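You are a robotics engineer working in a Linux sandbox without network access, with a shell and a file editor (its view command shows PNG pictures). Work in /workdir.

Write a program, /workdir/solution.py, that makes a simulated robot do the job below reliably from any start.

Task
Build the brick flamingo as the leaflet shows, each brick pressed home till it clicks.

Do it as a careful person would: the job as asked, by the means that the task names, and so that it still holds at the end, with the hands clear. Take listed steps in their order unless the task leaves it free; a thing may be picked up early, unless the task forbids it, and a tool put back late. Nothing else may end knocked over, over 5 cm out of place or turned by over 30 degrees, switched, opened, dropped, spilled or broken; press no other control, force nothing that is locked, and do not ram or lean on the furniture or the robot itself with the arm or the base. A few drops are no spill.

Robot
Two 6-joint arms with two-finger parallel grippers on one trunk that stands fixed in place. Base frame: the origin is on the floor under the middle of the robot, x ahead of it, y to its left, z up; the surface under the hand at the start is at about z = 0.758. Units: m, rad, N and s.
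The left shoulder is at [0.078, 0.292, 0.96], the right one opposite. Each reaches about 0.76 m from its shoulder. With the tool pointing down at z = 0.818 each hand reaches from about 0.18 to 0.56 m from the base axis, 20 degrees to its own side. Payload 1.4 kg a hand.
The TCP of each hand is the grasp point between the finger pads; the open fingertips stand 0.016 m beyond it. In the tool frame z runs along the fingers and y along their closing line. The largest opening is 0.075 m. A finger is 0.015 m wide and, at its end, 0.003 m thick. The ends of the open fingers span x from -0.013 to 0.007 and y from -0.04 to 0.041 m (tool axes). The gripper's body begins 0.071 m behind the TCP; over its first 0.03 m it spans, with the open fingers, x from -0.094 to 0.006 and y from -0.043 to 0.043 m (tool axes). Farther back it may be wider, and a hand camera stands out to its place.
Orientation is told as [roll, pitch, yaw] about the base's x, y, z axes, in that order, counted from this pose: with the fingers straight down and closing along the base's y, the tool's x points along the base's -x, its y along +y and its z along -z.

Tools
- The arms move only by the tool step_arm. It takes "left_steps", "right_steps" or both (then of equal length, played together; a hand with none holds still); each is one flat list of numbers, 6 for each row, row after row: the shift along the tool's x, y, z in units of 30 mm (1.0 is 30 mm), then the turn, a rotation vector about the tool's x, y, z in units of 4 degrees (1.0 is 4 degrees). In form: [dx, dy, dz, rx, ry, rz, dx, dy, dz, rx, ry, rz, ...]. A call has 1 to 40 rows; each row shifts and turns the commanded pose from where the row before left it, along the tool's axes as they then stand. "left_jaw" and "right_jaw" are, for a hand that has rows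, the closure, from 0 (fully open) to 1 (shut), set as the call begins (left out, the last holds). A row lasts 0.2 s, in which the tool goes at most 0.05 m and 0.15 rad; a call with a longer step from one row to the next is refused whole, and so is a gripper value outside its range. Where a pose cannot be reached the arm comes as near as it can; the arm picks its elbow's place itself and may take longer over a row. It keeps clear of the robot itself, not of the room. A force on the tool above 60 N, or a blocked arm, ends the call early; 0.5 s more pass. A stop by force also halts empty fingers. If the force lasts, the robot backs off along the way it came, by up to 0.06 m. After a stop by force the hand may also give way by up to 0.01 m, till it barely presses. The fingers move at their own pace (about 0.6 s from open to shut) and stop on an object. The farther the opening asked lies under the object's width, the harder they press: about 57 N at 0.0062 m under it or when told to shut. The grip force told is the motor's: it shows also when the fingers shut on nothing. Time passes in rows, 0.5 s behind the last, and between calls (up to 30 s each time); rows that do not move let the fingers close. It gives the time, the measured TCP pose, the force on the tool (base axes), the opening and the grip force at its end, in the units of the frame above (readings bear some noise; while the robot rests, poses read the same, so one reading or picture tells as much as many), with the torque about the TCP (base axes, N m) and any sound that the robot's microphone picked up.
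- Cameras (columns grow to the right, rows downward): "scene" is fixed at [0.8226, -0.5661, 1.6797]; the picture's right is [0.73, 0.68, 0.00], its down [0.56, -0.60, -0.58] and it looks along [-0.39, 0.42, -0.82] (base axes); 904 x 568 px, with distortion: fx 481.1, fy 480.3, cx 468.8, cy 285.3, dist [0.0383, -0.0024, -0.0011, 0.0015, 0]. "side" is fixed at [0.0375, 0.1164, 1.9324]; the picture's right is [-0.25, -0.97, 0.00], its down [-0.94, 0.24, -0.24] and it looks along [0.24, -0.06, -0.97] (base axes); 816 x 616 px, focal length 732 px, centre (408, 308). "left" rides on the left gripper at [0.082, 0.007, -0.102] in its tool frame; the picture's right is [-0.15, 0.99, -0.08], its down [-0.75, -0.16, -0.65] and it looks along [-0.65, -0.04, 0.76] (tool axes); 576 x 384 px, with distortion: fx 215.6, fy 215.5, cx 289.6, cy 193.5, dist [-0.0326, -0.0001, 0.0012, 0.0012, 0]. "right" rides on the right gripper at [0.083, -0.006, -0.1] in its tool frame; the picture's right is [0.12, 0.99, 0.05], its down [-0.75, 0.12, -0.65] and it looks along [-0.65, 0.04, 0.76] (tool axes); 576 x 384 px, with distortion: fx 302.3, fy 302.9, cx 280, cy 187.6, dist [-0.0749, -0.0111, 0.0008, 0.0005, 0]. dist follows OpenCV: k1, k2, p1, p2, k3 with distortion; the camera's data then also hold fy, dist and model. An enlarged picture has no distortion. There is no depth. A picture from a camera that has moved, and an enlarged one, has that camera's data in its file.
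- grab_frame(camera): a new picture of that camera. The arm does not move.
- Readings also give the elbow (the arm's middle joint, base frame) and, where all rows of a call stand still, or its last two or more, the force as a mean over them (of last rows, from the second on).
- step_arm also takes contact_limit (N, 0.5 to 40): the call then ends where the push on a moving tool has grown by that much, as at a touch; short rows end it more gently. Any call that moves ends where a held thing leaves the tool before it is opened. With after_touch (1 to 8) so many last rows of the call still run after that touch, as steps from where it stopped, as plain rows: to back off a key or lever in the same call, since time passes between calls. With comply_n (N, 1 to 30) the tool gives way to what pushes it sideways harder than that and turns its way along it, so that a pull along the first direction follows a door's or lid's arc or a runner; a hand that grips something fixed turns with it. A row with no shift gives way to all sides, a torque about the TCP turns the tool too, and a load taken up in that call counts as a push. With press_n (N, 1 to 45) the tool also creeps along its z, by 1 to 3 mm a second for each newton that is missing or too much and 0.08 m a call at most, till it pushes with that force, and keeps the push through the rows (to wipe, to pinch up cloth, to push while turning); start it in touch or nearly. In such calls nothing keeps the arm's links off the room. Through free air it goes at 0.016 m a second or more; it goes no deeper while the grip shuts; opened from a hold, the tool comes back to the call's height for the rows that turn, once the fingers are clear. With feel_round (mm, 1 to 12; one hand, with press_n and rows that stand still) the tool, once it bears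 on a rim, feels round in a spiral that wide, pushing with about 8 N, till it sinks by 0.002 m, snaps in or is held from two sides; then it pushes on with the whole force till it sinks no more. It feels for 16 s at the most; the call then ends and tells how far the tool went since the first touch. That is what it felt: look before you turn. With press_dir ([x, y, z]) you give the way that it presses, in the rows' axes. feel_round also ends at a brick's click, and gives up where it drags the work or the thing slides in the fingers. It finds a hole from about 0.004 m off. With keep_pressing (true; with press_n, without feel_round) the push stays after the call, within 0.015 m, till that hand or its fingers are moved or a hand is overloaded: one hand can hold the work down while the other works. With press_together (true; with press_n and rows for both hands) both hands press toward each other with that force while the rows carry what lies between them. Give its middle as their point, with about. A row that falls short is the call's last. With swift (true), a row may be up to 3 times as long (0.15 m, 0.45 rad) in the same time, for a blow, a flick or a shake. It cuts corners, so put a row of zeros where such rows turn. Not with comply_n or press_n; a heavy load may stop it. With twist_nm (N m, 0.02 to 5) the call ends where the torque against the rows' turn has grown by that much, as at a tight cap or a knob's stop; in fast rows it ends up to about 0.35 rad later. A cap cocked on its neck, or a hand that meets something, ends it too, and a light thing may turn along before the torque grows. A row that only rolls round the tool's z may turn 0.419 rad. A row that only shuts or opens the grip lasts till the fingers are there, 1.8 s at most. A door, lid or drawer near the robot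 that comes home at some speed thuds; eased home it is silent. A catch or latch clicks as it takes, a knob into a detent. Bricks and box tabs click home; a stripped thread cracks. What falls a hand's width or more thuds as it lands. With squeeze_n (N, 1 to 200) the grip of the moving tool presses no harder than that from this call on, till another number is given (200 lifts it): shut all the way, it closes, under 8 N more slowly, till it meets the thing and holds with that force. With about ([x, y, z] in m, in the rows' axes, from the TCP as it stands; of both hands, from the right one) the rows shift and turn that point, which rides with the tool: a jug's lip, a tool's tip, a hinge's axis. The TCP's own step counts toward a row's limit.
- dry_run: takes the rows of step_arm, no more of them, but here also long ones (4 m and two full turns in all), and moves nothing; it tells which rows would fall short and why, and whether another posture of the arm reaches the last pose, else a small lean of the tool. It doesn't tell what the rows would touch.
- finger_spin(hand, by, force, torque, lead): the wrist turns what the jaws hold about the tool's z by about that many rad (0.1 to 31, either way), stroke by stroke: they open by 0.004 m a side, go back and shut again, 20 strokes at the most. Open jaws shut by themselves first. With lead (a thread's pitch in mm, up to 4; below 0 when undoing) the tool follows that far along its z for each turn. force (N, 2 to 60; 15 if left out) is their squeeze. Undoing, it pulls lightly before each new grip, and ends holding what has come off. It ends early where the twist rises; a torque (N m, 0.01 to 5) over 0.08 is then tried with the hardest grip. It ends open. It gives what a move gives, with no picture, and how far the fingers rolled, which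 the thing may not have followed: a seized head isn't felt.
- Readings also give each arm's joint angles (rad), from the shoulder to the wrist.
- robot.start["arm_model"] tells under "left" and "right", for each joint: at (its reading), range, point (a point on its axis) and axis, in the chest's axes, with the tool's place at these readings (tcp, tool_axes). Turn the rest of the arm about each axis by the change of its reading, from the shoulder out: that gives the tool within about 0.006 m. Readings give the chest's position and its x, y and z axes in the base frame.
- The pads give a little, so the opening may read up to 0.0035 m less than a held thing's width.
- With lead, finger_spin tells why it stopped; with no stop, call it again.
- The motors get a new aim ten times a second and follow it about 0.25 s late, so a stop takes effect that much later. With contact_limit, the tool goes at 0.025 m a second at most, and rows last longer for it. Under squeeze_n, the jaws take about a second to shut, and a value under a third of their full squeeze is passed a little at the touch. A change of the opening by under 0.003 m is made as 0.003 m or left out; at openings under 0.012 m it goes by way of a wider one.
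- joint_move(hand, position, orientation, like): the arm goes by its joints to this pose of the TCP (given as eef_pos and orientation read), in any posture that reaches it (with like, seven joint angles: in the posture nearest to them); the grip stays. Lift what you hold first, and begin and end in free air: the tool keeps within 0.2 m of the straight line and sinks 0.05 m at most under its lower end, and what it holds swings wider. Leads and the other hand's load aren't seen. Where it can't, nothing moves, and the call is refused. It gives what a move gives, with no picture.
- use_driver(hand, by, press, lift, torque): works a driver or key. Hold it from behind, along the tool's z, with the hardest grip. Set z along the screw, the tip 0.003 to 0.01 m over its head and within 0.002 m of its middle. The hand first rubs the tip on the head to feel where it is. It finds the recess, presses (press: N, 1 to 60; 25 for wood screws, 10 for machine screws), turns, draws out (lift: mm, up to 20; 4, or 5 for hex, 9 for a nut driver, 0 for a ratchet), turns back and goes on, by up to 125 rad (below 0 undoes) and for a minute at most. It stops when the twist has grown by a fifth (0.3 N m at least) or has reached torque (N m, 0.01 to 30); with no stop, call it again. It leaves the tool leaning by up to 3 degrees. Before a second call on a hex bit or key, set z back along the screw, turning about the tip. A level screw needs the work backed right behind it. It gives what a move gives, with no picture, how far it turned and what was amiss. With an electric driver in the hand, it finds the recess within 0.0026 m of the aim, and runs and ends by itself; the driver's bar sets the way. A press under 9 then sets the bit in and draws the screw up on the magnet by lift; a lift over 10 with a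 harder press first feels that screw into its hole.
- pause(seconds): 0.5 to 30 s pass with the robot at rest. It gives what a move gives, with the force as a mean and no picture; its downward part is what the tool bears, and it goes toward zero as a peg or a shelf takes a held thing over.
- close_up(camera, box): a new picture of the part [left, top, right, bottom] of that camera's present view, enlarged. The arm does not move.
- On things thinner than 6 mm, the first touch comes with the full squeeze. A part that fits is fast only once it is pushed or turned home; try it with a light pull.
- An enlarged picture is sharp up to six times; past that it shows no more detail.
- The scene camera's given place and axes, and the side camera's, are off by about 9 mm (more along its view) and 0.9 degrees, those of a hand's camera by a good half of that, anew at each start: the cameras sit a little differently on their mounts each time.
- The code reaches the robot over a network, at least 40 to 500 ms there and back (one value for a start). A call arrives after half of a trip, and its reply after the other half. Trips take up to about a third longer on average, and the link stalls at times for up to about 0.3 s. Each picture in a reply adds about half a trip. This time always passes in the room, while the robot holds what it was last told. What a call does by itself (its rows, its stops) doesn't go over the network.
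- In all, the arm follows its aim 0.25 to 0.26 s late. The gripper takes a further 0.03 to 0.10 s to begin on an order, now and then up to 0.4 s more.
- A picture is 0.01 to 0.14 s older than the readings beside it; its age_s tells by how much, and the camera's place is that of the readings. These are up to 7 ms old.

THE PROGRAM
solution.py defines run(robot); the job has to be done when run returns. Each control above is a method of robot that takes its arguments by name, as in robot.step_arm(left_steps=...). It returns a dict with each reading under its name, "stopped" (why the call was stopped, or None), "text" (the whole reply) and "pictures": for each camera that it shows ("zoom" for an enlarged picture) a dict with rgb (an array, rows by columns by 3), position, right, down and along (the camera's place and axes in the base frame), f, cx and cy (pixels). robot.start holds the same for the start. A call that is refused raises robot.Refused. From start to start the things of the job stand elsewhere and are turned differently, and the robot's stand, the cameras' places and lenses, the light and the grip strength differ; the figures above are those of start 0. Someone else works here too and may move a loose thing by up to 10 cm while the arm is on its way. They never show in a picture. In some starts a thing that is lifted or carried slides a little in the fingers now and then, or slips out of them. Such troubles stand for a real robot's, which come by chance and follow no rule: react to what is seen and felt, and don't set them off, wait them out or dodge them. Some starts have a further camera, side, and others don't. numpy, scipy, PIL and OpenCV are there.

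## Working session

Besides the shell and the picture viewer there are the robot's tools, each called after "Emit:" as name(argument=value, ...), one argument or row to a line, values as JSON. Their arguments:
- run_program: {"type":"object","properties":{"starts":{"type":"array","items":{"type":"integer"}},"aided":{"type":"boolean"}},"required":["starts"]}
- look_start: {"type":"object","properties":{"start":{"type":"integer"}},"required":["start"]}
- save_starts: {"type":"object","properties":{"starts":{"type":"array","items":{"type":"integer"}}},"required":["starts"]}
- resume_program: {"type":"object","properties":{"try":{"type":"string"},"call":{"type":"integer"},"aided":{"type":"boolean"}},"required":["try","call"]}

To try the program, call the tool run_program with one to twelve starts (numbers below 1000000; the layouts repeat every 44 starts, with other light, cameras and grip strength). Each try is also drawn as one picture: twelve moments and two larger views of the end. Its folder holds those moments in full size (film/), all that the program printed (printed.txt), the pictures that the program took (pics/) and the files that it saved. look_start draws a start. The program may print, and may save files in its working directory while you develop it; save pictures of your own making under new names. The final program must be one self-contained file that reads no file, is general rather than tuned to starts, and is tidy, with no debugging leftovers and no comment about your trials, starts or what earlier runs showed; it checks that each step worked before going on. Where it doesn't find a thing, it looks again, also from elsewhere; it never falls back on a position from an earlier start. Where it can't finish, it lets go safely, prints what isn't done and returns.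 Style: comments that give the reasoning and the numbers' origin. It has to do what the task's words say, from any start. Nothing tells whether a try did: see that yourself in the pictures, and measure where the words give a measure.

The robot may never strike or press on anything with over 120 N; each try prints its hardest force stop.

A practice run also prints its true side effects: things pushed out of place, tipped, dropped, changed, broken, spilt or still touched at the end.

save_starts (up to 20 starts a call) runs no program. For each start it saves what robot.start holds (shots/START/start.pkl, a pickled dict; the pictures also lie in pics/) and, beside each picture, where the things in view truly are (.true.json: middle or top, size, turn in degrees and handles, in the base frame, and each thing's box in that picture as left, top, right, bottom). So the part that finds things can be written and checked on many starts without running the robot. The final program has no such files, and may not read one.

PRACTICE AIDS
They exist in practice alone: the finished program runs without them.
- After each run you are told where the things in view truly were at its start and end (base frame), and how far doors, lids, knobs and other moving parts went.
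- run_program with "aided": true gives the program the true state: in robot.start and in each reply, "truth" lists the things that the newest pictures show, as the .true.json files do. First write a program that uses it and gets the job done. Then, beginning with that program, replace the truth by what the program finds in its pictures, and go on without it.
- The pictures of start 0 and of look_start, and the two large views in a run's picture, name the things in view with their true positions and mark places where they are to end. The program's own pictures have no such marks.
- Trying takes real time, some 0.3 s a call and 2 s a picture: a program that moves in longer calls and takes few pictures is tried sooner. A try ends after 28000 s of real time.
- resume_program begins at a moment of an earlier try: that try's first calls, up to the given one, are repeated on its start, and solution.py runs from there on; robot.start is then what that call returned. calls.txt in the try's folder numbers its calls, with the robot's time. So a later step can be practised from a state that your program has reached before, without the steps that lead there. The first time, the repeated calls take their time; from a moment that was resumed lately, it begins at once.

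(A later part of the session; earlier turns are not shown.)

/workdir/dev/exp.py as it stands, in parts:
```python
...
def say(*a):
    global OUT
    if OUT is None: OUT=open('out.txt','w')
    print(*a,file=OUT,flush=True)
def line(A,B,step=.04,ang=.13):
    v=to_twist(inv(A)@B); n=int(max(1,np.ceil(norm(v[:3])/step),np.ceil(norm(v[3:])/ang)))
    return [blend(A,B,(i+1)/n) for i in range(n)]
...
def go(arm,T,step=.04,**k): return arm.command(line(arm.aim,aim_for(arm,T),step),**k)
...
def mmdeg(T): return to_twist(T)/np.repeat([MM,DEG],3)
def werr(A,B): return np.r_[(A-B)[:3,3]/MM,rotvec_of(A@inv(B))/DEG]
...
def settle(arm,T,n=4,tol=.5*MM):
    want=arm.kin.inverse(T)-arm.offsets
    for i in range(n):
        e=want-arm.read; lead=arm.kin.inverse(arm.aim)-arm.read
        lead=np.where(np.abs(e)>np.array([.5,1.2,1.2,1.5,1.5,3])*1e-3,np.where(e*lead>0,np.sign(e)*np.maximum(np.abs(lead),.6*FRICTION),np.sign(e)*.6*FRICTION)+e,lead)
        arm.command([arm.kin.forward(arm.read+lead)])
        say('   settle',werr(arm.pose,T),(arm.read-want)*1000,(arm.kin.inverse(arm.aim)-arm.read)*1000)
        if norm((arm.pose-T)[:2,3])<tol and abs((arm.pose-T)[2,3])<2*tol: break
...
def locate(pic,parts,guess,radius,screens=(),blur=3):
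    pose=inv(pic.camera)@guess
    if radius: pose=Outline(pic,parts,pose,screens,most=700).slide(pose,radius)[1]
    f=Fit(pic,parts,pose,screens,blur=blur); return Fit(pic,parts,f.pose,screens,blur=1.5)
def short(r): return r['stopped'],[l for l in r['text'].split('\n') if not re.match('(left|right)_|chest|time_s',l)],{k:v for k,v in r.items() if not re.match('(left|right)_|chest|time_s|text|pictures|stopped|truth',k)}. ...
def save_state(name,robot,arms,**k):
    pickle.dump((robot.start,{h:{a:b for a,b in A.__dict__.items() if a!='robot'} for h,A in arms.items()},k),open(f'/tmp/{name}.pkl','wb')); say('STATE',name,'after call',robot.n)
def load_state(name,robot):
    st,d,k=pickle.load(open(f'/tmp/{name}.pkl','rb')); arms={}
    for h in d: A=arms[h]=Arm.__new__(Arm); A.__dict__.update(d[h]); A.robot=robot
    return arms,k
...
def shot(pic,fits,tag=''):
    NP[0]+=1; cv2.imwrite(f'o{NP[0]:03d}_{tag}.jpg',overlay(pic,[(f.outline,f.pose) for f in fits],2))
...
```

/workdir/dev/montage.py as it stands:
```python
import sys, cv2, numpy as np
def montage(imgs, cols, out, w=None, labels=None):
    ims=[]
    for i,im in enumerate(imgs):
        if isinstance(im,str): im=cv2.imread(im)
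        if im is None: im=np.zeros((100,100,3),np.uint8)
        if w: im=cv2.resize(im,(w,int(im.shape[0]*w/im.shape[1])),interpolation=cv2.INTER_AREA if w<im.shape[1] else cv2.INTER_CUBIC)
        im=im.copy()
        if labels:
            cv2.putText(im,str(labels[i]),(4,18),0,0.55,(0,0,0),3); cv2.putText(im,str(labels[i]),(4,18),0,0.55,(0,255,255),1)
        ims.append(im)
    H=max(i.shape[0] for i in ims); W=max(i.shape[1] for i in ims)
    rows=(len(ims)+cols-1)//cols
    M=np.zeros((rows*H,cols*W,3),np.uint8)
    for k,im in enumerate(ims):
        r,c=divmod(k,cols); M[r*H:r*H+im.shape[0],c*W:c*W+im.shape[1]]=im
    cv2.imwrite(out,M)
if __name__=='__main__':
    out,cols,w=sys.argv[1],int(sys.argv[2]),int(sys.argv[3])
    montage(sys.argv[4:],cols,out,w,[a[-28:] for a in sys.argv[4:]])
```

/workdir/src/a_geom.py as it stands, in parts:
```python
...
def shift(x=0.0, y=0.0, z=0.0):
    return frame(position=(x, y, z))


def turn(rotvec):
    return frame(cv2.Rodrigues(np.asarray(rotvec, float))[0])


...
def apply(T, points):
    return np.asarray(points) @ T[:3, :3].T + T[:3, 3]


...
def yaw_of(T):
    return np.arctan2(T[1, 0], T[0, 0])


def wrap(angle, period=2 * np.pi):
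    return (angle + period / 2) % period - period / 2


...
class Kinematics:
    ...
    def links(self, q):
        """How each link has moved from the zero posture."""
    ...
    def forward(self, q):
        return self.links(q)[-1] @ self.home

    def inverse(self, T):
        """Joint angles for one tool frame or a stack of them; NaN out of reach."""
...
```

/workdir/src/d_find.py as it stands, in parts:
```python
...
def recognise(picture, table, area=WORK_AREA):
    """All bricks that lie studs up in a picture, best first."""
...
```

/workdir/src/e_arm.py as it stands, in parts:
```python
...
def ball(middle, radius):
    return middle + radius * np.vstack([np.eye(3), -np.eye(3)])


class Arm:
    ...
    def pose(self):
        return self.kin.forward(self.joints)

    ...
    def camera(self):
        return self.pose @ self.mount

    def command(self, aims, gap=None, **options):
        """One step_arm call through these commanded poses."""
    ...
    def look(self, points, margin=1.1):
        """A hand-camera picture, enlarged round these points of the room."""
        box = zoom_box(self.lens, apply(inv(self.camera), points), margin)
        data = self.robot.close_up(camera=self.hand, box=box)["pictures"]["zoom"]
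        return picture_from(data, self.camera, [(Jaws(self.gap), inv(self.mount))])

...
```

Emit:
run_program(
  starts=[9],
  aided=true,
)

```text
start 9: the program ran to its end; ended at 36 s after 27 calls; force stops 0; side effects: flamingo is still touched; picture: runs/010_start9/film.png
truly, at the start (base frame, m): light blue base plate middle [0.412, 0.054, 0.767], turned -94.0 degrees; light green two-by-two building plate middle [0.375, 0.296, 0.772], turned 152.0 degrees; orange round brick middle [0.329, 0.317, 0.778], turned -146.0 degrees; orange round brick middle [0.238, 0.269, 0.773], turned 121.0 degrees; orange round brick middle [0.281, -0.427, 0.773], turned 144.0 degrees; orange round brick middle [0.481, -0.064, 0.773], turned -72.0 degrees; pink two-by-six brick middle [0.451, 0.268, 0.778], turned 105.0 degrees; pink two-by-four brick middle [0.462, -0.314, 0.778], turned 180.0 degrees; white two-by-two sloped brick middle [0.532, 0.346, 0.773], turned -149.0 degrees; pink round brick middle [0.241, 0.473, 0.773], turned -93.0 degrees; red two-by-two sloped brick middle [0.386, -0.234, 0.778], turned -90.0 degrees; pink round brick middle [0.463, -0.138, 0.778], turned 24.0 degrees; pink two-by-three brick middle [0.32, -0.062, 0.773], turned -2.0 degrees; white one-by-two brick middle [0.357, 0.227, 0.778], turned 79.0 degrees; black two-by-two sloped brick middle [0.259, 0.083, 0.773], turned 175.0 degrees; pink two-by-two building plate middle [0.262, -0.006, 0.767], turned 39.0 degrees
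truly, at the end (base frame, m): light blue base plate middle [0.412, 0.054, 0.767], turned -94.0 degrees; light green two-by-two building plate middle [0.375, 0.296, 0.772], turned 152.0 degrees; orange round brick middle [0.326, 0.316, 0.854], turned -146.0 degrees; orange round brick middle [0.238, 0.269, 0.773], turned 121.0 degrees; orange round brick middle [0.281, -0.427, 0.773], turned 144.0 degrees; orange round brick middle [0.481, -0.064, 0.773], turned -72.0 degrees; pink two-by-six brick middle [0.451, 0.268, 0.778], turned 105.0 degrees; pink two-by-four brick middle [0.462, -0.314, 0.778], turned 180.0 degrees; white two-by-two sloped brick middle [0.532, 0.346, 0.773], turned -149.0 degrees; pink round brick middle [0.241, 0.473, 0.773], turned -93.0 degrees; red two-by-two sloped brick middle [0.386, -0.234, 0.778], turned -90.0 degrees; pink round brick middle [0.463, -0.138, 0.778], turned 24.0 degrees; pink two-by-three brick middle [0.32, -0.062, 0.773], turned -2.0 degrees; white one-by-two brick middle [0.357, 0.227, 0.778], turned 79.0 degrees; black two-by-two sloped brick middle [0.259, 0.083, 0.773], turned 175.0 degrees; pink two-by-two building plate middle [0.262, -0.006, 0.767], turned 39.0 degrees
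```

```bash
cd /workdir && d=$(ls -d runs/*/ | tail -1); cat $d/out.txt; tail -3 $d/calls.txt | cut -c1-150; python dev/montage.py view/m1.png 2 700 $d/o*.jpg
```

```text
left fingers 1.169728359846535 [ 3.27  0.52 -1.7  -0.01 -0.12  0.51]
right fingers 1.195308863845165 [ 1.06 -1.69 -0.07 -0.33 -0.06  0.21]
left 0 [0.94]
left 50 [0.97]
left -60 [0.85]
left -80 [0.8]
right 0 [0.91]
[[-1.08  0.44  0.21 -0.32  0.93 -0.51]
 [ 0.97  0.55  0.08  0.06 -1.8   1.4 ]
 [-0.31  0.97 -0.68 -1.02 -0.51  0.35]
 [-1.34  0.13 -1.06 -0.74  0.12  1.46]
 [ 1.52 -0.92  0.59  0.36 -0.94 -0.9 ]
 [ 0.07 -0.17  1.17  0.58  0.08 -0.72]
 [ 0.13  0.    0.   -0.12  0.31 -0.02]] [-0.25 -2.01 -4.09  0.    0.   -0.02] [array([-1.08,  0.44,  0.21, -0.96,  1.85, -1.02]), array([ 0.97,  0.55,  0.08,  0.18, -3.61,  2.79])]
STATE s9a after call 16
brick [(0.94, array([ 0.77,  0.45, -5.57,  0.79, -0.29, 89.33]))]
 down [ 4.37  2.34  7.15  0.44 -0.9   0.27]
   settle [-0.34  0.41  0.34  0.2   0.26 -0.02] [-0.9   1.25 -3.42  6.15  4.12  0.49] [ -1.98  10.58  11.32 -10.35  -9.62  -0.71]
   settle [-1.38  0.33 -1.17 -0.03  0.1   0.15] [ 2.08  0.84  5.62 -4.74 -0.35  0.58] [ 0.61 -8.66  5.73 -5.6  -9.27 -0.9 ]
   settle [-0.77 -0.28  0.01 -0.07  0.35  0.09] [-0.27  2.59 -2.79  6.35 -0.37  1.89] [ -2.2  -10.43  -3.19  -2.15  -9.25  -2.32]
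   settle [-0.36  0.21 -0.18 -0.    0.25  0.09] [ 0.65  3.01 -2.9   4.28  0.54  0.98] [ -3.01 -13.46   8.92  -8.48 -10.16  -1.51]
 grip 0.0308 53.9 [-0.06 -1.    0.2  -0.22 -0.03 -0.13] [ 1.36  0.23 -0.35]
 held 0.8007199019810167 [-0.32  0.52  0.17  0.19  0.78 -0.09] vs ideal [ 0.1   0.78  0.35  0.4   0.64 -0.18] 0.0308
STATE s9b after call 27
25 34.8 s step_arm
26 35.7 s step_arm
27 35.8 s close_up
```

View /workdir/view/m1.png

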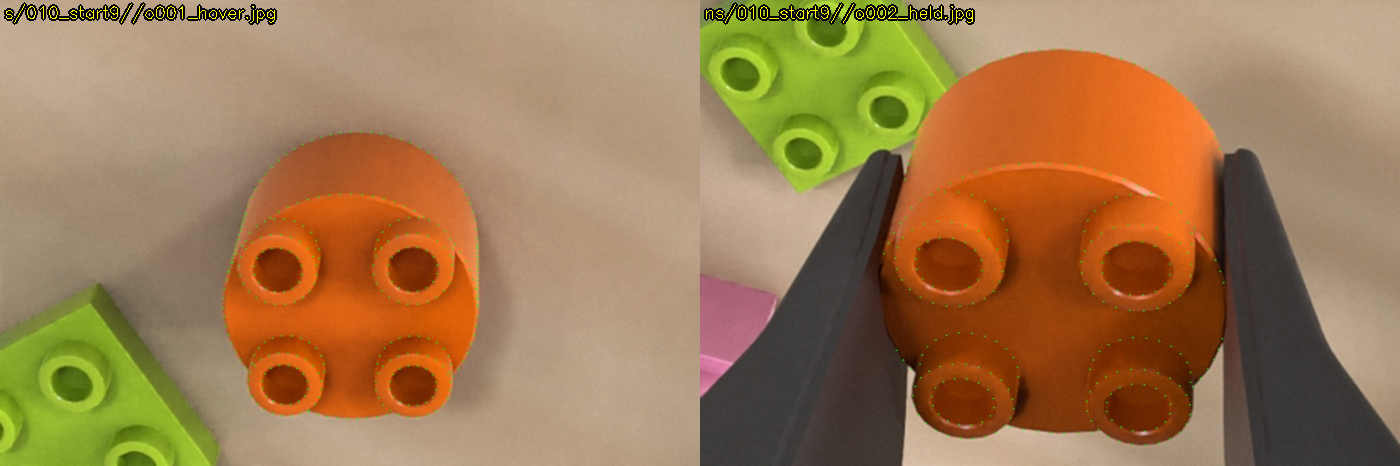

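```bash
cd /workdir && cat >> dev/exp.py <<'EOF'
I4=np.eye(4)
def both(A,shape,held,parts,plate,slot,radius=0,tag=''):
    """measure held brick and structure in one picture; returns held, plate, error of brick in slot frame"""
    c=apply(A.pose@held,shape.middle); t=(plate@slot)[:3,3]
    pic=A.look(np.vstack([ball(c,shape.reach+.005),ball(t,.05)]),1.0)
    f=locate(pic,[(shape,I4)],A.pose@held,2*MM)
    g=locate(pic,parts,plate,radius,[(shape,f.pose)]); shot(pic,[f,g],tag)
    e=inv(g.pose@slot)@f.pose
    say(' ',tag,'scores %.2f %.2f'%(f.score,g.score),'err',mmdeg(e),'slip',mmdeg(inv(held)@A.mount@f.pose),'plate',werr(pic.camera@g.pose,plate),'F',A.force)
    return A.mount@f.pose,pic.camera@g.pose,e
def truth_of(r,name):
    return [(t['centre'],t['yaw'],t['tilt']) for t in r.get('truth',[]) if name in t['name']]
EOF
cat > solution.py <<'EOF'
import sys; sys.path.insert(0,'/workdir/dev')
from exp import *
def run(robot):
    robot=Log(robot)
    arms,k=load_state('s9b',robot); A=arms['left']; plate=k['plate']; held=k['held']
    sh=ORANGE_ROUND; parts=[(BASE,I4)]
    slots=[shift(2*PITCH,0,PLATE_HEIGHT)@turn(EZ*i*np.pi/2) for i in range(4)]
    slot=min(slots,key=lambda s:abs(wrap(yaw_of(plate@s@inv(held))+np.pi+np.pi/2)))
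    goal=lambda h:plate@slot@shift(z=h)@inv(held)
    go(A,goal(.06)); go(A,goal(.012),step=.015)
    held,plate,e=both(A,sh,held,parts,plate,slot,6*MM,'hover')
    settle(A,goal(.008))
    held,plate,e=both(A,sh,held,parts,plate,slot,0,'near')
    settle(A,goal(.006))
    held,plate,e=both(A,sh,held,parts,plate,slot,0,'nearer')
    save_state('s9c',robot,arms,plate=plate,held=held,slot=slot)
    for n in(3,8,15,25,35):
        p=A.pose; t=A.reply['time_s']
        r=A.command([A.aim]*5,press_n=n); say(n,werr(A.pose,p),r['time_s']-t,short(r))
        held,plate,e=both(A,sh,held,parts,plate,slot,0,f'press{n}')
    p=A.pose; r=A.command([A.aim]*3,gap=.045); say('open',werr(A.pose,p),short(r))
    go(A,goal(.05)); say(werr(A.pose,goal(.05)))
EOF
```

```text
(no output)
```

Emit:
resume_program(
  try="010_start9",
  call=27,
  aided=true,
)

```text
start 9: the program ran to its end; ended at 60 s after 25 calls; force stops 0; side effects: flamingo is still touched; picture: runs/011_start9/film.png
truly, at the start (base frame, m): light blue base plate middle [0.412, 0.054, 0.767], turned -94.0 degrees; light green two-by-two building plate middle [0.375, 0.296, 0.772], turned 152.0 degrees; orange round brick middle [0.329, 0.317, 0.778], turned -146.0 degrees; orange round brick middle [0.238, 0.269, 0.773], turned 121.0 degrees; orange round brick middle [0.281, -0.427, 0.773], turned 144.0 degrees; orange round brick middle [0.481, -0.064, 0.773], turned -72.0 degrees; pink two-by-six brick middle [0.451, 0.268, 0.778], turned 105.0 degrees; pink two-by-four brick middle [0.462, -0.314, 0.778], turned 180.0 degrees; white two-by-two sloped brick middle [0.532, 0.346, 0.773], turned -149.0 degrees; pink round brick middle [0.241, 0.473, 0.773], turned -93.0 degrees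; red two-by-two sloped brick middle [0.386, -0.234, 0.778], turned -90.0 degrees; pink round brick middle [0.463, -0.138, 0.778], turned 24.0 degrees; pink two-by-three brick middle [0.32, -0.062, 0.773], turned -2.0 degrees; white one-by-two brick middle [0.357, 0.227, 0.778], turned 79.0 degrees; black two-by-two sloped brick middle [0.259, 0.083, 0.773], turned 175.0 degrees; pink two-by-two building plate middle [0.262, -0.006, 0.767], turned 39.0 degrees
truly, at the end (base frame, m): light blue base plate middle [0.426, 0.049, 0.767], turned -94.0 degrees; light green two-by-two building plate middle [0.375, 0.296, 0.772], turned 152.0 degrees; orange round brick middle [0.425, 0.017, 0.783], turned 86.0 degrees; orange round brick middle [0.238, 0.269, 0.773], turned 121.0 degrees; orange round brick middle [0.281, -0.427, 0.773], turned 144.0 degrees; orange round brick middle [0.481, -0.064, 0.773], turned -72.0 degrees; pink two-by-six brick middle [0.451, 0.268, 0.778], turned 105.0 degrees; pink two-by-four brick middle [0.462, -0.314, 0.778], turned 180.0 degrees; white two-by-two sloped brick middle [0.532, 0.346, 0.773], turned -149.0 degrees; pink round brick middle [0.241, 0.473, 0.773], turned -93.0 degrees; red two-by-two sloped brick middle [0.386, -0.234, 0.778], turned -90.0 degrees; pink round brick middle [0.463, -0.138, 0.778], turned 24.0 degrees; pink two-by-three brick middle [0.32, -0.062, 0.773], turned -2.0 degrees; white one-by-two brick middle [0.357, 0.227, 0.778], turned 79.0 degrees; black two-by-two sloped brick middle [0.259, 0.083, 0.773], turned 175.0 degrees; pink two-by-two building plate middle [0.262, -0.006, 0.767], turned 39.0 degrees
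```

```bash
cd /workdir && d=$(ls -d runs/*/ | tail -1); cat $d/out.txt; python dev/montage.py view/m1.png 3 520 $d/o*.jpg
```

```text
  hover scores 0.78 0.89 err [-4.62  1.56 21.44  0.65  0.83  0.68] slip [-0.03 -0.12  0.24 -0.03  0.12  0.14] plate [-1.58 -0.57 -0.27 -0.11 -0.   -0.16] F [-1.3  2.1  2.1]
   settle [-0.34  1.15 -0.97 -0.03  0.    0.21] [ 1.58 -3.01  9.73 -7.08 -0.42  2.06] [-4.09 19.77 -1.74  0.72  3.57 -7.36]
   settle [-1.62  2.48 -2.89  0.39  0.38  0.2 ] [ 1.49  2.69  8.31 -1.5   0.41  2.08] [ -5.52  17.03 -14.24   5.68   2.73  -7.44]
   settle [ 0.94 -1.21  1.02 -0.03 -0.11 -0.13] [ -1.03   3.09 -10.22   5.36   0.92  -1.27] [ -4.42 -10.94  -3.95  -1.19   2.22  -4.16]
   settle [ 1.15  0.63 -1.18 -0.14 -0.04 -0.02] [ 2.96  1.03  2.51 -5.75 -1.22 -3.32] [ -0.31 -12.02   3.56   1.54   4.37  -2.18]
  near scores 0.77 0.89 err [-0.9   0.26  5.75 -0.07  0.02 -0.28] slip [ 0.01  0.   -0.11 -0.14 -0.12  0.01] plate [ 0.1   0.9   0.93 -0.05  0.09  0.27] F [ 1.2 -1.5 -1. ]
   settle [ 0.87 -0.34 -0.16  0.06 -0.03 -0.05] [ 0.23  4.49 -7.68  3.53  1.08 -1.08] [ -0.51 -16.56  13.75  -7.75   4.43   5.81]
   settle [ 0.68  0.17 -0.26  0.12  0.08 -0.05] [ 0.92  4.91 -7.82  5.46  0.57 -1.81] [ -1.12 -21.52  21.64 -13.23   4.94   6.47]
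   settle [-1.81  0.71 -1.24  0.18  0.08 -0.22] [-2.29 -3.09 11.69 -5.42  1.33 -1.59] [ -0.22 -18.48  10.01  -7.82   4.17   6.18]
   settle [-0.5   1.18  0.26  0.28 -0.04  0.07] [-0.33 -2.03  3.73  1.13  4.09  1.53] [ 2.98  9.78 -9.66  3.05  1.42  2.99]
  nearer scores 0.79 0.89 err [ 0.56 -1.29  7.14 -0.19  0.11 -0.05] slip [-0.02 -0.03  0.01 -0.01  0.07 -0.05] plate [-0.03  0.   -0.82  0.1   0.01  0.06] F [-5.6  4.2  0.8]
STATE s9c after call 13
3 [ 2.62 -2.22 -3.77 -0.49 -0.61  0.01] 1.7999999999999972 (None, ["left joints allow a turn about the tool's z of: [1.047, -2.967]"], dict_keys(["left joints allow a turn about the tool's z of"]))
  press3 scores 0.78 0.89 err [-2.28  1.04  3.63  0.24  0.64 -0.02] slip [ 0.03  0.02 -0.02  0.   -0.05  0.03] plate [ 0.14  0.1  -0.28 -0.01 -0.05  0.02] F [-1.27  0.85  2.52]
8 [-0.11 -0.3  -0.7  -0.   -0.    0.  ] 1.8999999999999986 (None, ["left joints allow a turn about the tool's z of: [1.047, -2.967]"], dict_keys(["left joints allow a turn about the tool's z of"]))
  press8 scores 0.78 0.88 err [-2.3   1.08  3.6   0.26  0.63  0.07] slip [-0.    0.06 -0.04  0.02 -0.03  0.09] plate [-0.13 -0.31 -0.71 -0.    0.02 -0.  ] F [ 0.13 -0.25  6.75]
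15 [-0.21 -0.3  -0.49  0.1  -0.12  0.06] 1.8000000000000043 (None, ["left joints allow a turn about the tool's z of: [1.047, -2.967]"], dict_keys(["left joints allow a turn about the tool's z of"]))
  press15 scores 0.78 0.90 err [-2.3   0.98  3.72  0.18  0.8   0.23] slip [ 0.01 -0.05  0.06  0.05 -0.02 -0.04] plate [-0.12 -0.31 -0.56 -0.01  0.07 -0.14] F [ 1.48 -1.62 11.82]
25 [ 0.09  0.09 -0.86  0.27 -0.3   0.12] 1.7999999999999972 (None, ["left joints allow a turn about the tool's z of: [1.047, -2.967]"], dict_keys(["left joints allow a turn about the tool's z of"]))
  press25 scores 0.79 0.89 err [-2.33  0.99  3.77 -0.21  1.14  0.2 ] slip [-0.01  0.01 -0.04 -0.04  0.01 -0.03] plate [ 0.1   0.18 -0.98 -0.06  0.05  0.12] F [ 0.13 -1.11 18.16]
35 [-0.32 -0.52 -1.34  0.49 -0.43 -0.11] 1.8000000000000043 (None, ["left joints allow a turn about the tool's z of: [1.047, -2.967]"], dict_keys(["left joints allow a turn about the tool's z of"]))
  press35 scores 0.79 0.89 err [-2.38  1.03  3.95 -0.73  1.56  0.09] slip [ 0.02  0.02  0.02  0.08 -0.12  0.01] plate [-0.27 -0.33 -1.54 -0.07  0.15  0.01] F [-3.92  1.56 25.45]
open [15.45 -7.04 -5.3  -1.04 -3.85  0.07] (None, ["left joints allow a turn about the tool's z of: [1.047, -2.967]"], dict_keys(["left joints allow a turn about the tool's z of"]))
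[ 16.82  -8.63 -49.14  -0.77  -5.61   0.27]
```

View /workdir/view/m1.png

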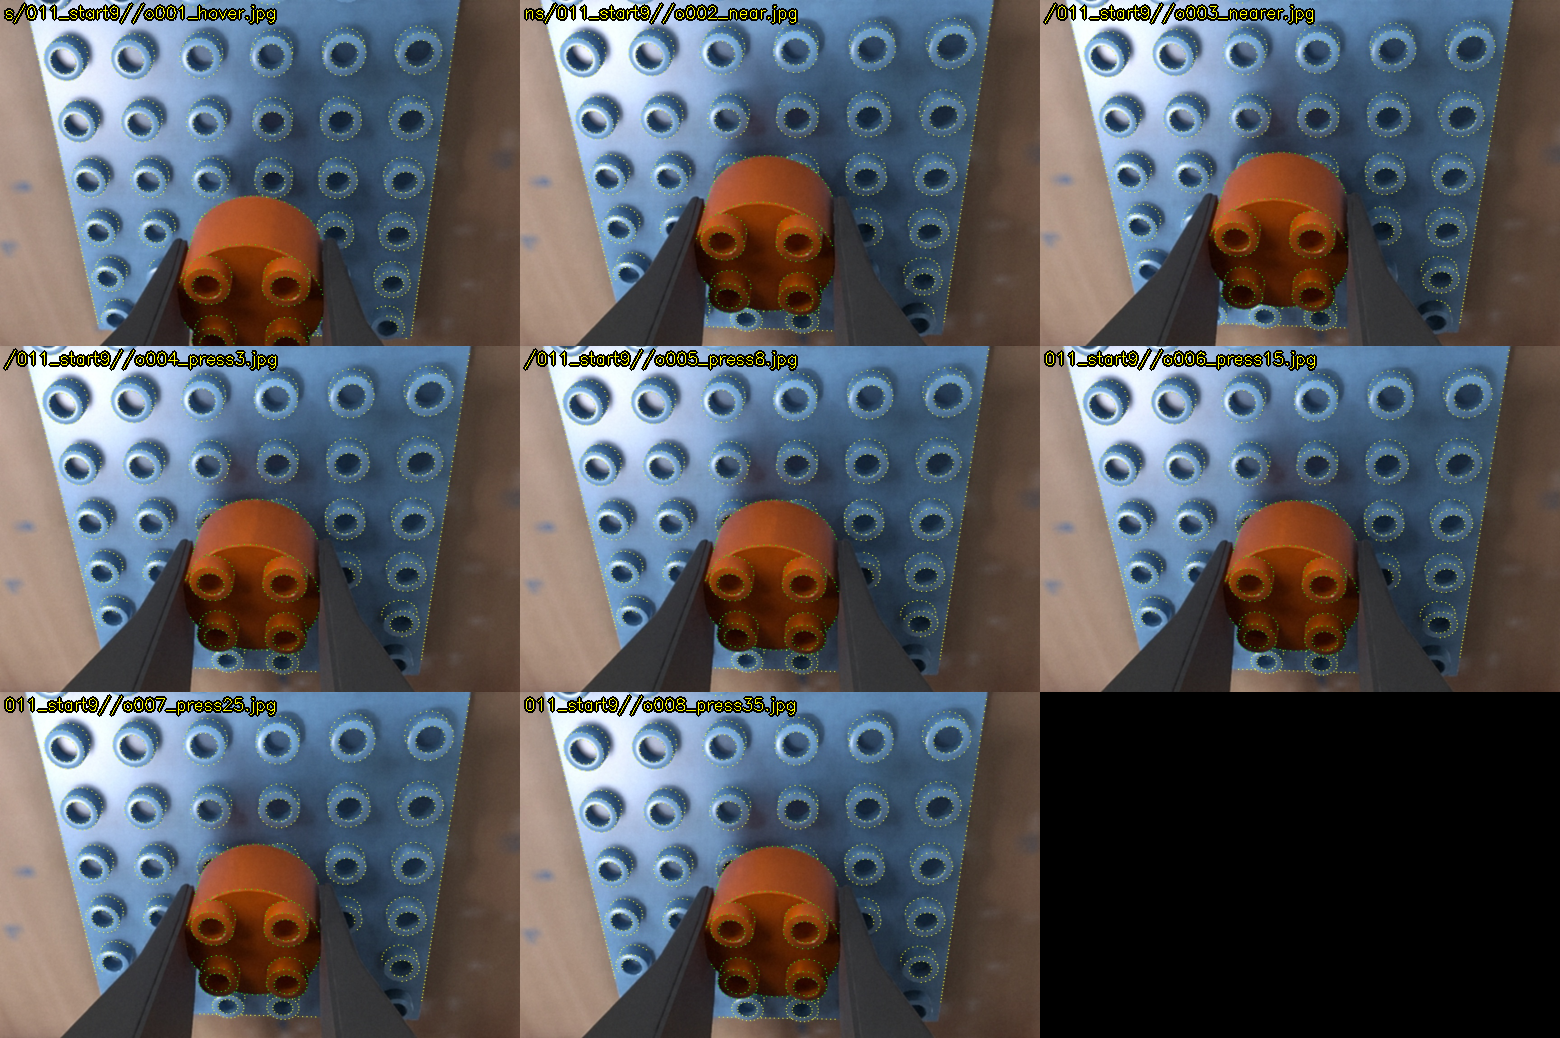

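```bash
cd /workdir
head -3 runs/011_start9/calls.txt; tail -3 runs/011_start9/calls.txt
cat > solution.py <<'EOF'
import sys; sys.path.insert(0,'/workdir/dev')
from exp import *
def jac(A,p=None):
    L=A.kin.links(A.read); p=A.kin.forward(A.read)[:3,3] if p is None else p
    ax=np.array([l[:3,:3]@a for l,a in zip(L,A.kin.AXES)]); P=np.array([apply(l,x) for l,x in zip(L,A.kin.points)])
    return np.c_[np.cross(ax,p-P),ax]
def run(robot):
    robot=Log(robot)
    arms,k=load_state('s9c',robot); A=arms['left']; plate=k['plate']; held=k['held']; slot=k['slot']
    sh=ORANGE_ROUND; parts=[(BASE,I4)]
    goal=lambda h,x=0,y=0:plate@slot@shift(x,y,h)@inv(held)
    K=np.array([80,80,80,40,10,10.])
    go(A,goal(.006,.003,.0)); q0=A.kin.inverse(goal(.0036,.003,0))-A.offsets
    for F in((0,0,0),(0,0,-3),(0,0,-8),(0,0,-15),(0,0,-25),(4,0,-25),(-4,0,-25),(0,4,-25),(0,-4,-25),(0,0,-10),(0,0,0)):
        q=q0+jac(A)[:,:3]@F/K
        r=A.command(line(A.aim,A.kin.forward(q),.01)+[A.kin.forward(q)]*3)
        W=np.r_[A.force,r['left_ft_torque']]
        say(F,'W',W,'tau',jac(A)@W,'lead',(q-A.read)*1000,short(r)[1][1:])
        if F[2] in(-3,-25,0): held,_,e=both(A,sh,held,parts,plate,slot,4*MM,'f')
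    go(A,goal(.012,.001,.001)); go(A,goal(.002,.001,.001),step=.003)
    held,plate,e=both(A,sh,held,parts,plate,slot,4*MM,'before')
    p=A.pose; t=A.reply['time_s']
    r=A.command([A.aim]*3,press_n=25,feel_round=4); say(werr(A.pose,p),r['time_s']-t,short(r))
    held,plate,e=both(A,sh,held,parts,plate,slot,6*MM,'felt')
EOF
```

```text
1 1.8 s step_arm
2 1.9 s close_up
3 3.4 s step_arm
50 57.3 s close_up
51 58.9 s step_arm
52 59.8 s step_arm
```

Emit:
resume_program(
  try="011_start9",
  call=40,
)

```text
start 9: the program ran to its end; ended at 91 s after 25 calls; force stops 0; side effects: flamingo is still touched; picture: runs/012_start9/film.png
truly, at the start (base frame, m): light blue base plate middle [0.412, 0.054, 0.767], turned -94.0 degrees; light green two-by-two building plate middle [0.375, 0.296, 0.772], turned 152.0 degrees; orange round brick middle [0.329, 0.317, 0.778], turned -146.0 degrees; orange round brick middle [0.238, 0.269, 0.773], turned 121.0 degrees; orange round brick middle [0.281, -0.427, 0.773], turned 144.0 degrees; orange round brick middle [0.481, -0.064, 0.773], turned -72.0 degrees; pink two-by-six brick middle [0.451, 0.268, 0.778], turned 105.0 degrees; pink two-by-four brick middle [0.462, -0.314, 0.778], turned 180.0 degrees; white two-by-two sloped brick middle [0.532, 0.346, 0.773], turned -149.0 degrees; pink round brick middle [0.241, 0.473, 0.773], turned -93.0 degrees; red two-by-two sloped brick middle [0.386, -0.234, 0.778], turned -90.0 degrees; pink round brick middle [0.463, -0.138, 0.778], turned 24.0 degrees; pink two-by-three brick middle [0.32, -0.062, 0.773], turned -2.0 degrees; white one-by-two brick middle [0.357, 0.227, 0.778], turned 79.0 degrees; black two-by-two sloped brick middle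 [0.259, 0.083, 0.773], turned 175.0 degrees; pink two-by-two building plate middle [0.262, -0.006, 0.767], turned 39.0 degrees
truly, at the end (base frame, m): light blue base plate middle [0.413, 0.053, 0.767], turned -94.0 degrees; light green two-by-two building plate middle [0.375, 0.296, 0.772], turned 152.0 degrees; orange round brick middle [0.413, 0.019, 0.786], turned 85.0 degrees; orange round brick middle [0.238, 0.269, 0.773], turned 121.0 degrees; orange round brick middle [0.281, -0.427, 0.773], turned 144.0 degrees; orange round brick middle [0.481, -0.064, 0.773], turned -72.0 degrees; pink two-by-six brick middle [0.451, 0.268, 0.778], turned 105.0 degrees; pink two-by-four brick middle [0.462, -0.314, 0.778], turned 180.0 degrees; white two-by-two sloped brick middle [0.532, 0.346, 0.773], turned -149.0 degrees; pink round brick middle [0.241, 0.473, 0.773], turned -93.0 degrees; red two-by-two sloped brick middle [0.386, -0.234, 0.778], turned -90.0 degrees; pink round brick middle [0.463, -0.138, 0.778], turned 24.0 degrees; pink two-by-three brick middle [0.32, -0.062, 0.773], turned -2.0 degrees; white one-by-two brick middle [0.357, 0.227, 0.778], turned 79.0 degrees; black two-by-two sloped brick middle [0.259, 0.083, 0.773], turned 175.0 degrees; pink two-by-two building plate middle [0.262, -0.006, 0.767], turned 39.0 degrees
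```

```bash
cd /workdir && d=$(ls -d runs/*/ | tail -1); cat $d/out.txt
```

```text
(0, 0, 0) W [-0.24  0.23  1.26  0.    0.   -0.01] tau [ 0.   -0.48 -0.16  0.12  0.04  0.  ] lead [-0.87  2.07 11.93 -9.11 -3.39  5.58] []
  f scores 0.77 0.89 err [-0.11 -0.71  7.01 -0.09  0.26 -0.07] slip [ 0.01  0.05 -0.03 -0.   -0.04 -0.03] plate [-0.56 -1.25  0.26 -0.12 -0.04 -0.23] F [-0.24  0.23  1.26]
(0, 0, -3) W [ 0.71 -0.86  2.35  0.04  0.02  0.01] tau [-0.09 -1.13 -0.8  -0.15  0.05 -0.02] lead [-1.77 13.46 11.66 -5.76 -5.9   4.3 ] []
  f scores 0.78 0.88 err [ 1.78 -1.28  3.49 -0.02 -0.18 -0.02] slip [ 0.05  0.01 -0.03  0.01 -0.12  0.03] plate [-0.94 -0.96 -0.17 -0.06  0.16 -0.15] F [ 0.71 -0.86  2.35]
(0, 0, -8) W [ 3.16 -2.03  7.9  -0.12 -0.03 -0.04] tau [ 0.13 -4.05 -2.93 -0.74  0.25 -0.17] lead [ -0.98  40.33  20.2   -5.21 -17.48   4.5 ] []
(0, 0, -15) W [-0.81  0.82 12.34 -0.1  -0.06 -0.04] tau [ 0.02 -5.1  -2.27  0.58  0.3   0.02] lead [ -1.14  74.49  38.59 -13.05 -34.89   5.48] []
(0, 0, -25) W [-0.01  0.68 21.62 -0.2  -0.13  0.01] tau [ 0.24 -9.22 -4.48  0.63  0.59  0.05] lead [  0.47 122.82  65.27 -22.68 -60.73   1.64] []
  f scores 0.77 0.88 err [ 1.77 -1.27  3.42  0.06 -0.15 -0.  ] slip [-0.   -0.   -0.01  0.08  0.01  0.11] plate [-2.99 -1.04 -3.29  0.08  0.58 -0.3 ] F [-0.01  0.68 21.62]
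(4, 0, -25) W [-3.74  0.45 19.62 -0.1  -0.2   0.  ] tau [-0.87 -7.93 -3.23  1.19  0.22  0.2 ] lead [  9.07 117.36  52.28 -38.53 -17.87 -15.23] []
  f scores 0.80 0.88 err [ 1.77 -1.32  3.5   0.13 -0.24 -0.12] slip [ 0.01 -0.02  0.07  0.08 -0.1  -0.11] plate [-0.8   0.62 -2.98  0.05  0.36 -0.06] F [-3.74  0.45 19.62]
(-4, 0, -25) W [ 2.11  1.1  22.58 -0.06 -0.32 -0.04] tau [ 0.92 -9.84 -5.09  0.35  1.13 -0.08] lead [ -11.12  128.68   72.86   -7.11 -104.23   18.42] []
  f scores 0.79 0.53 err [ 2.38 -0.82  2.65  0.56  1.05  0.9 ] slip [ 0.01  0.07 -0.09 -0.08  0.04  0.04] plate [-4.6  -0.13 -3.39  0.84  2.19 -1.33] F [ 2.11  1.1  22.58]
(0, 4, -25) W [-1.47 -2.01 21.9  -0.19 -0.25 -0.05] tau [-1.14 -9.53 -4.83  0.41  0.2   0.05] lead [ 11.93 126.24  75.98 -10.65 -13.79   0.7 ] []
  f scores 0.80 0.88 err [ 1.77 -1.27  3.41  0.08 -0.18 -0.03] slip [-0.02 -0.02  0.02  0.09  0.04  0.  ] plate [-1.61  1.89 -3.46  0.29  0.56  0.01] F [-1.47 -2.01 21.9 ]
(0, -4, -25) W [-0.24  2.74 20.35  0.07 -0.42  0.  ] tau [ 0.87 -8.47 -3.75  0.94  1.17  0.06] lead [ -14.56  112.34   63.52  -47.57 -108.49    3.71] []
  f scores 0.79 0.88 err [ 1.8  -1.34  3.5  -0.12 -0.46 -0.17] slip [-0.   -0.    0.02 -0.03 -0.08  0.01] plate [-3.49 -2.72 -3.25 -0.22  0.62 -0.48] F [-0.24  2.74 20.35]
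(0, 0, -10) W [ 1.4  -1.95  9.68  0.02 -0.08 -0.04] tau [-0.33 -4.52 -2.78 -0.28  0.24 -0.08] lead [ -0.94  43.52  37.34 -19.57 -22.58   5.69] []
(0, 0, 0) W [ 2.5  -1.95  1.15 -0.04  0.03 -0.01] tau [ 0.   -1.02 -1.25 -0.73  0.02 -0.12] lead [ -1.9   -5.92  12.57 -11.84  -1.4    4.79] []
  f scores 0.79 0.88 err [ 1.89 -1.44  3.52 -0.2  -0.39  0.04] slip [ 0.   -0.03  0.01 -0.01  0.06  0.  ] plate [-0.18 -0.65  0.51 -0.11 -0.01 -0.16] F [ 2.5  -1.95  1.15]
  before scores 0.80 0.88 err [-0.24  0.28  4.79  0.11 -0.06  0.12] slip [-0.01  0.02 -0.01  0.01 -0.05  0.07] plate [-0.33 -0.75  0.33 -0.09  0.07 -0.16] F [-1.7  1.1 -0.3]
[ 0.82 -2.72 -2.04 -2.08 -6.02 -0.86] 18.39999999999999 (None, ["left joints allow a turn about the tool's z of: [1.222, -2.967]", 'the left tool went since the first touch: [-0.0015, -0.0012, 0.0012]'], dict_keys(["left joints allow a turn about the tool's z of", 'the left tool went since the first touch']))
  felt scores 0.81 0.87 err [-3.29  3.03  5.04  1.76  6.15 -1.15] slip [ 0.06 -0.03  0.11  0.15 -0.24 -0.14] plate [-0.16 -0.52 -2.16 -0.14  0.33  0.22] F [ 0.6  -0.21  9.74]
```

```bash
cd /workdir
cat >> dev/exp.py <<'EOF'
def jac(A,p=None,q=None):
    q=A.joints if q is None else q
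    L=A.kin.links(q); p=A.kin.forward(q)[:3,3] if p is None else p
    ax=np.array([l[:3,:3]@a for l,a in zip(L,A.kin.AXES)]); P=np.array([apply(l,x) for l,x in zip(L,A.kin.points)])
    return np.c_[np.cross(ax,p-P),ax]
EOF
cat > solution.py <<'EOF'
import sys; sys.path.insert(0,'/workdir/dev')
from exp import *
def run(robot):
    robot=Log(robot)
    arms,k=load_state('s9c',robot); A=arms['left']; plate=k['plate']; held=k['held']; slot=k['slot']
    goal=lambda h,x=0,y=0:plate@slot@shift(x,y,h)@inv(held)
    go(A,goal(.04)); out={}
    for j,st in((3,2),(4,2),(5,2),(0,1),(1,4),(2,4)):
        q=A.read.copy(); A.command([A.kin.forward(q)]); rows=[]
        for a in list(range(2,11))+list(range(4,-9,-1)):
            qq=q.copy(); qq[j]+=a*st*1e-3; A.command([A.kin.forward(qq)]); rows.append(np.r_[a*st,(A.read-q)*1000])
        rows=np.array(rows); say('joint',j); say(' cmd ',rows[:,0]); say(' pos ',rows[:,1+j].round(1)); say(' lead',(rows[:,0]-rows[:,1+j]).round(1)); say(' others',np.abs(rows[:,1:]).max(0))
EOF
```

```text
(no output)
```

Emit:
resume_program(
  try="011_start9",
  call=40,
)

```text
start 9: the program ran to its end; ended at 155 s after 139 calls; force stops 0; side effects: flamingo is still touched; picture: runs/013_start9/film.png
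truly, at the start (base frame, m): light blue base plate middle [0.412, 0.054, 0.767], turned -94.0 degrees; light green two-by-two building plate middle [0.375, 0.296, 0.772], turned 152.0 degrees; orange round brick middle [0.329, 0.317, 0.778], turned -146.0 degrees; orange round brick middle [0.238, 0.269, 0.773], turned 121.0 degrees; orange round brick middle [0.281, -0.427, 0.773], turned 144.0 degrees; orange round brick middle [0.481, -0.064, 0.773], turned -72.0 degrees; pink two-by-six brick middle [0.451, 0.268, 0.778], turned 105.0 degrees; pink two-by-four brick middle [0.462, -0.314, 0.778], turned 180.0 degrees; white two-by-two sloped brick middle [0.532, 0.346, 0.773], turned -149.0 degrees; pink round brick middle [0.241, 0.473, 0.773], turned -93.0 degrees; red two-by-two sloped brick middle [0.386, -0.234, 0.778], turned -90.0 degrees; pink round brick middle [0.463, -0.138, 0.778], turned 24.0 degrees; pink two-by-three brick middle [0.32, -0.062, 0.773], turned -2.0 degrees; white one-by-two brick middle [0.357, 0.227, 0.778], turned 79.0 degrees; black two-by-two sloped brick middle [0.259, 0.083, 0.773], turned 175.0 degrees; pink two-by-two building plate middle [0.262, -0.006, 0.767], turned 39.0 degrees
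truly, at the end (base frame, m): light blue base plate middle [0.412, 0.054, 0.767], turned -94.0 degrees; light green two-by-two building plate middle [0.375, 0.296, 0.772], turned 152.0 degrees; orange round brick middle [0.416, 0.017, 0.821], turned 86.0 degrees; orange round brick middle [0.238, 0.269, 0.773], turned 121.0 degrees; orange round brick middle [0.281, -0.427, 0.773], turned 144.0 degrees; orange round brick middle [0.481, -0.064, 0.773], turned -72.0 degrees; pink two-by-six brick middle [0.451, 0.268, 0.778], turned 105.0 degrees; pink two-by-four brick middle [0.462, -0.314, 0.778], turned 180.0 degrees; white two-by-two sloped brick middle [0.532, 0.346, 0.773], turned -149.0 degrees; pink round brick middle [0.241, 0.473, 0.773], turned -93.0 degrees; red two-by-two sloped brick middle [0.386, -0.234, 0.778], turned -90.0 degrees; pink round brick middle [0.463, -0.138, 0.778], turned 24.0 degrees; pink two-by-three brick middle [0.32, -0.062, 0.773], turned -2.0 degrees; white one-by-two brick middle [0.357, 0.227, 0.778], turned 79.0 degrees; black two-by-two sloped brick middle [0.259, 0.083, 0.773], turned 175.0 degrees; pink two-by-two building plate middle [0.262, -0.006, 0.767], turned 39.0 degrees
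```

```bash
cd /workdir && d=$(ls -d runs/*/ | tail -1); cat $d/out.txt
```

```text
joint 3
 cmd  [  4.   6.   8.  10.  12.  14.  16.  18.  20.   8.   6.   4.   2.   0.  -2.  -4.  -6.  -8. -10. -12. -14. -16.]
 pos  [ 10.1   6.1   6.1   7.7  10.    7.4  15.4  15.4  12.8  13.6  11.9  11.6  12.   11.9  -2.5  -2.8   1.3  -2.7  -2.7  -3.5  -2.2 -12.6]
 lead [ -6.1  -0.1   1.9   2.3   2.    6.6   0.6   2.6   7.2  -5.6  -5.9  -7.6 -10.  -11.9   0.5  -1.2  -7.3  -5.3  -7.3  -8.5 -11.8  -3.4]
 others [ 1.96  2.76  9.77 15.44  2.1   0.99]
joint 4
 cmd  [  4.   6.   8.  10.  12.  14.  16.  18.  20.   8.   6.   4.   2.   0.  -2.  -4.  -6.  -8. -10. -12. -14. -16.]
 pos  [ 0.   2.5  2.3  2.3  2.3  2.3 10.9 10.9 10.9 10.1 10.1 10.1  7.9  7.9  6.4  6.4  6.4  5.1 -5.  -5.  -5.  -5. ]
 lead [  4.    3.5   5.7   7.7   9.7  11.7   5.1   7.1   9.1  -2.1  -4.1  -6.1  -5.9  -7.9  -8.4 -10.4 -12.4 -13.1  -5.   -7.   -9.  -11. ]
 others [ 2.16  2.63  9.15  8.5  10.92  1.22]
joint 5
 cmd  [  4.   6.   8.  10.  12.  14.  16.  18.  20.   8.   6.   4.   2.   0.  -2.  -4.  -6.  -8. -10. -12. -14. -16.]
 pos  [ -0.2   0.4   3.    3.6   3.6   3.6   4.1   4.7   4.7   5.1   5.2   5.2   5.2   1.    1.    1.    1.    0.7  -2.1  -2.4  -2.4 -10.6]
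 lead [  4.2   5.6   5.    6.4   8.4  10.4  11.9  13.3  15.3   2.9   0.8  -1.2  -3.2  -1.   -3.   -5.   -7.   -8.7  -7.9  -9.6 -11.6  -5.4]
 others [ 0.93  1.42  8.18  6.39  2.41 10.64]
joint 0
 cmd  [ 2.  3.  4.  5.  6.  7.  8.  9. 10.  4.  3.  2.  1.  0. -1. -2. -3. -4. -5. -6. -7. -8.]
 pos  [ 2.3  3.3  3.5  3.8  4.1  3.9  4.8  5.1  7.4  5.3  5.4  3.8  3.5  3.2  2.3  2.   1.7  0.4  0.1 -2.1 -1.9 -3.5]
 lead [-0.3 -0.3  0.5  1.2  1.9  3.1  3.2  3.9  2.6 -1.3 -2.4 -1.8 -2.5 -3.2 -3.3 -4.  -4.7 -4.4 -5.1 -3.9 -5.1 -4.5]
 others [7.37 2.31 4.95 3.34 2.19 1.64]
joint 1
 cmd  [  8.  12.  16.  20.  24.  28.  32.  36.  40.  16.  12.   8.   4.   0.  -4.  -8. -12. -16. -20. -24. -28. -32.]
 pos  [ 1.3  2.5  2.1  1.6  6.7  9.  10.4 25.1 25.2 24.4 24.9 22.5 23.3 22.3 16.5 14.7  7.5  0.2  0.3 -4.  -6.3 -9.8]
 lead [  6.7   9.5  13.9  18.4  17.3  19.   21.6  10.9  14.8  -8.4 -12.9 -14.5 -19.3 -22.3 -20.5 -22.7 -19.5 -16.2 -20.3 -20.  -21.7 -22.2]
 others [ 2.23 25.19  6.31  7.49  2.37  1.38]
joint 2
 cmd  [  8.  12.  16.  20.  24.  28.  32.  36.  40.  16.  12.   8.   4.   0.  -4.  -8. -12. -16. -20. -24. -28. -32.]
 pos  [  7.4   7.8  16.5  17.2  28.5  30.1  36.3  37.3  45.   30.5  26.6  23.8  16.4   9.3   4.5   1.8  -4.9  -1.7  -8.8 -14.1 -24.1 -30.5]
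 lead [  0.6   4.2  -0.5   2.8  -4.5  -2.1  -4.3  -1.3  -5.  -14.5 -14.6 -15.8 -12.4  -9.3  -8.5  -9.8  -7.1 -14.3 -11.2  -9.9  -3.9  -1.5]
 others [ 2.68  4.11 44.99  6.56  1.75  1.81]
```

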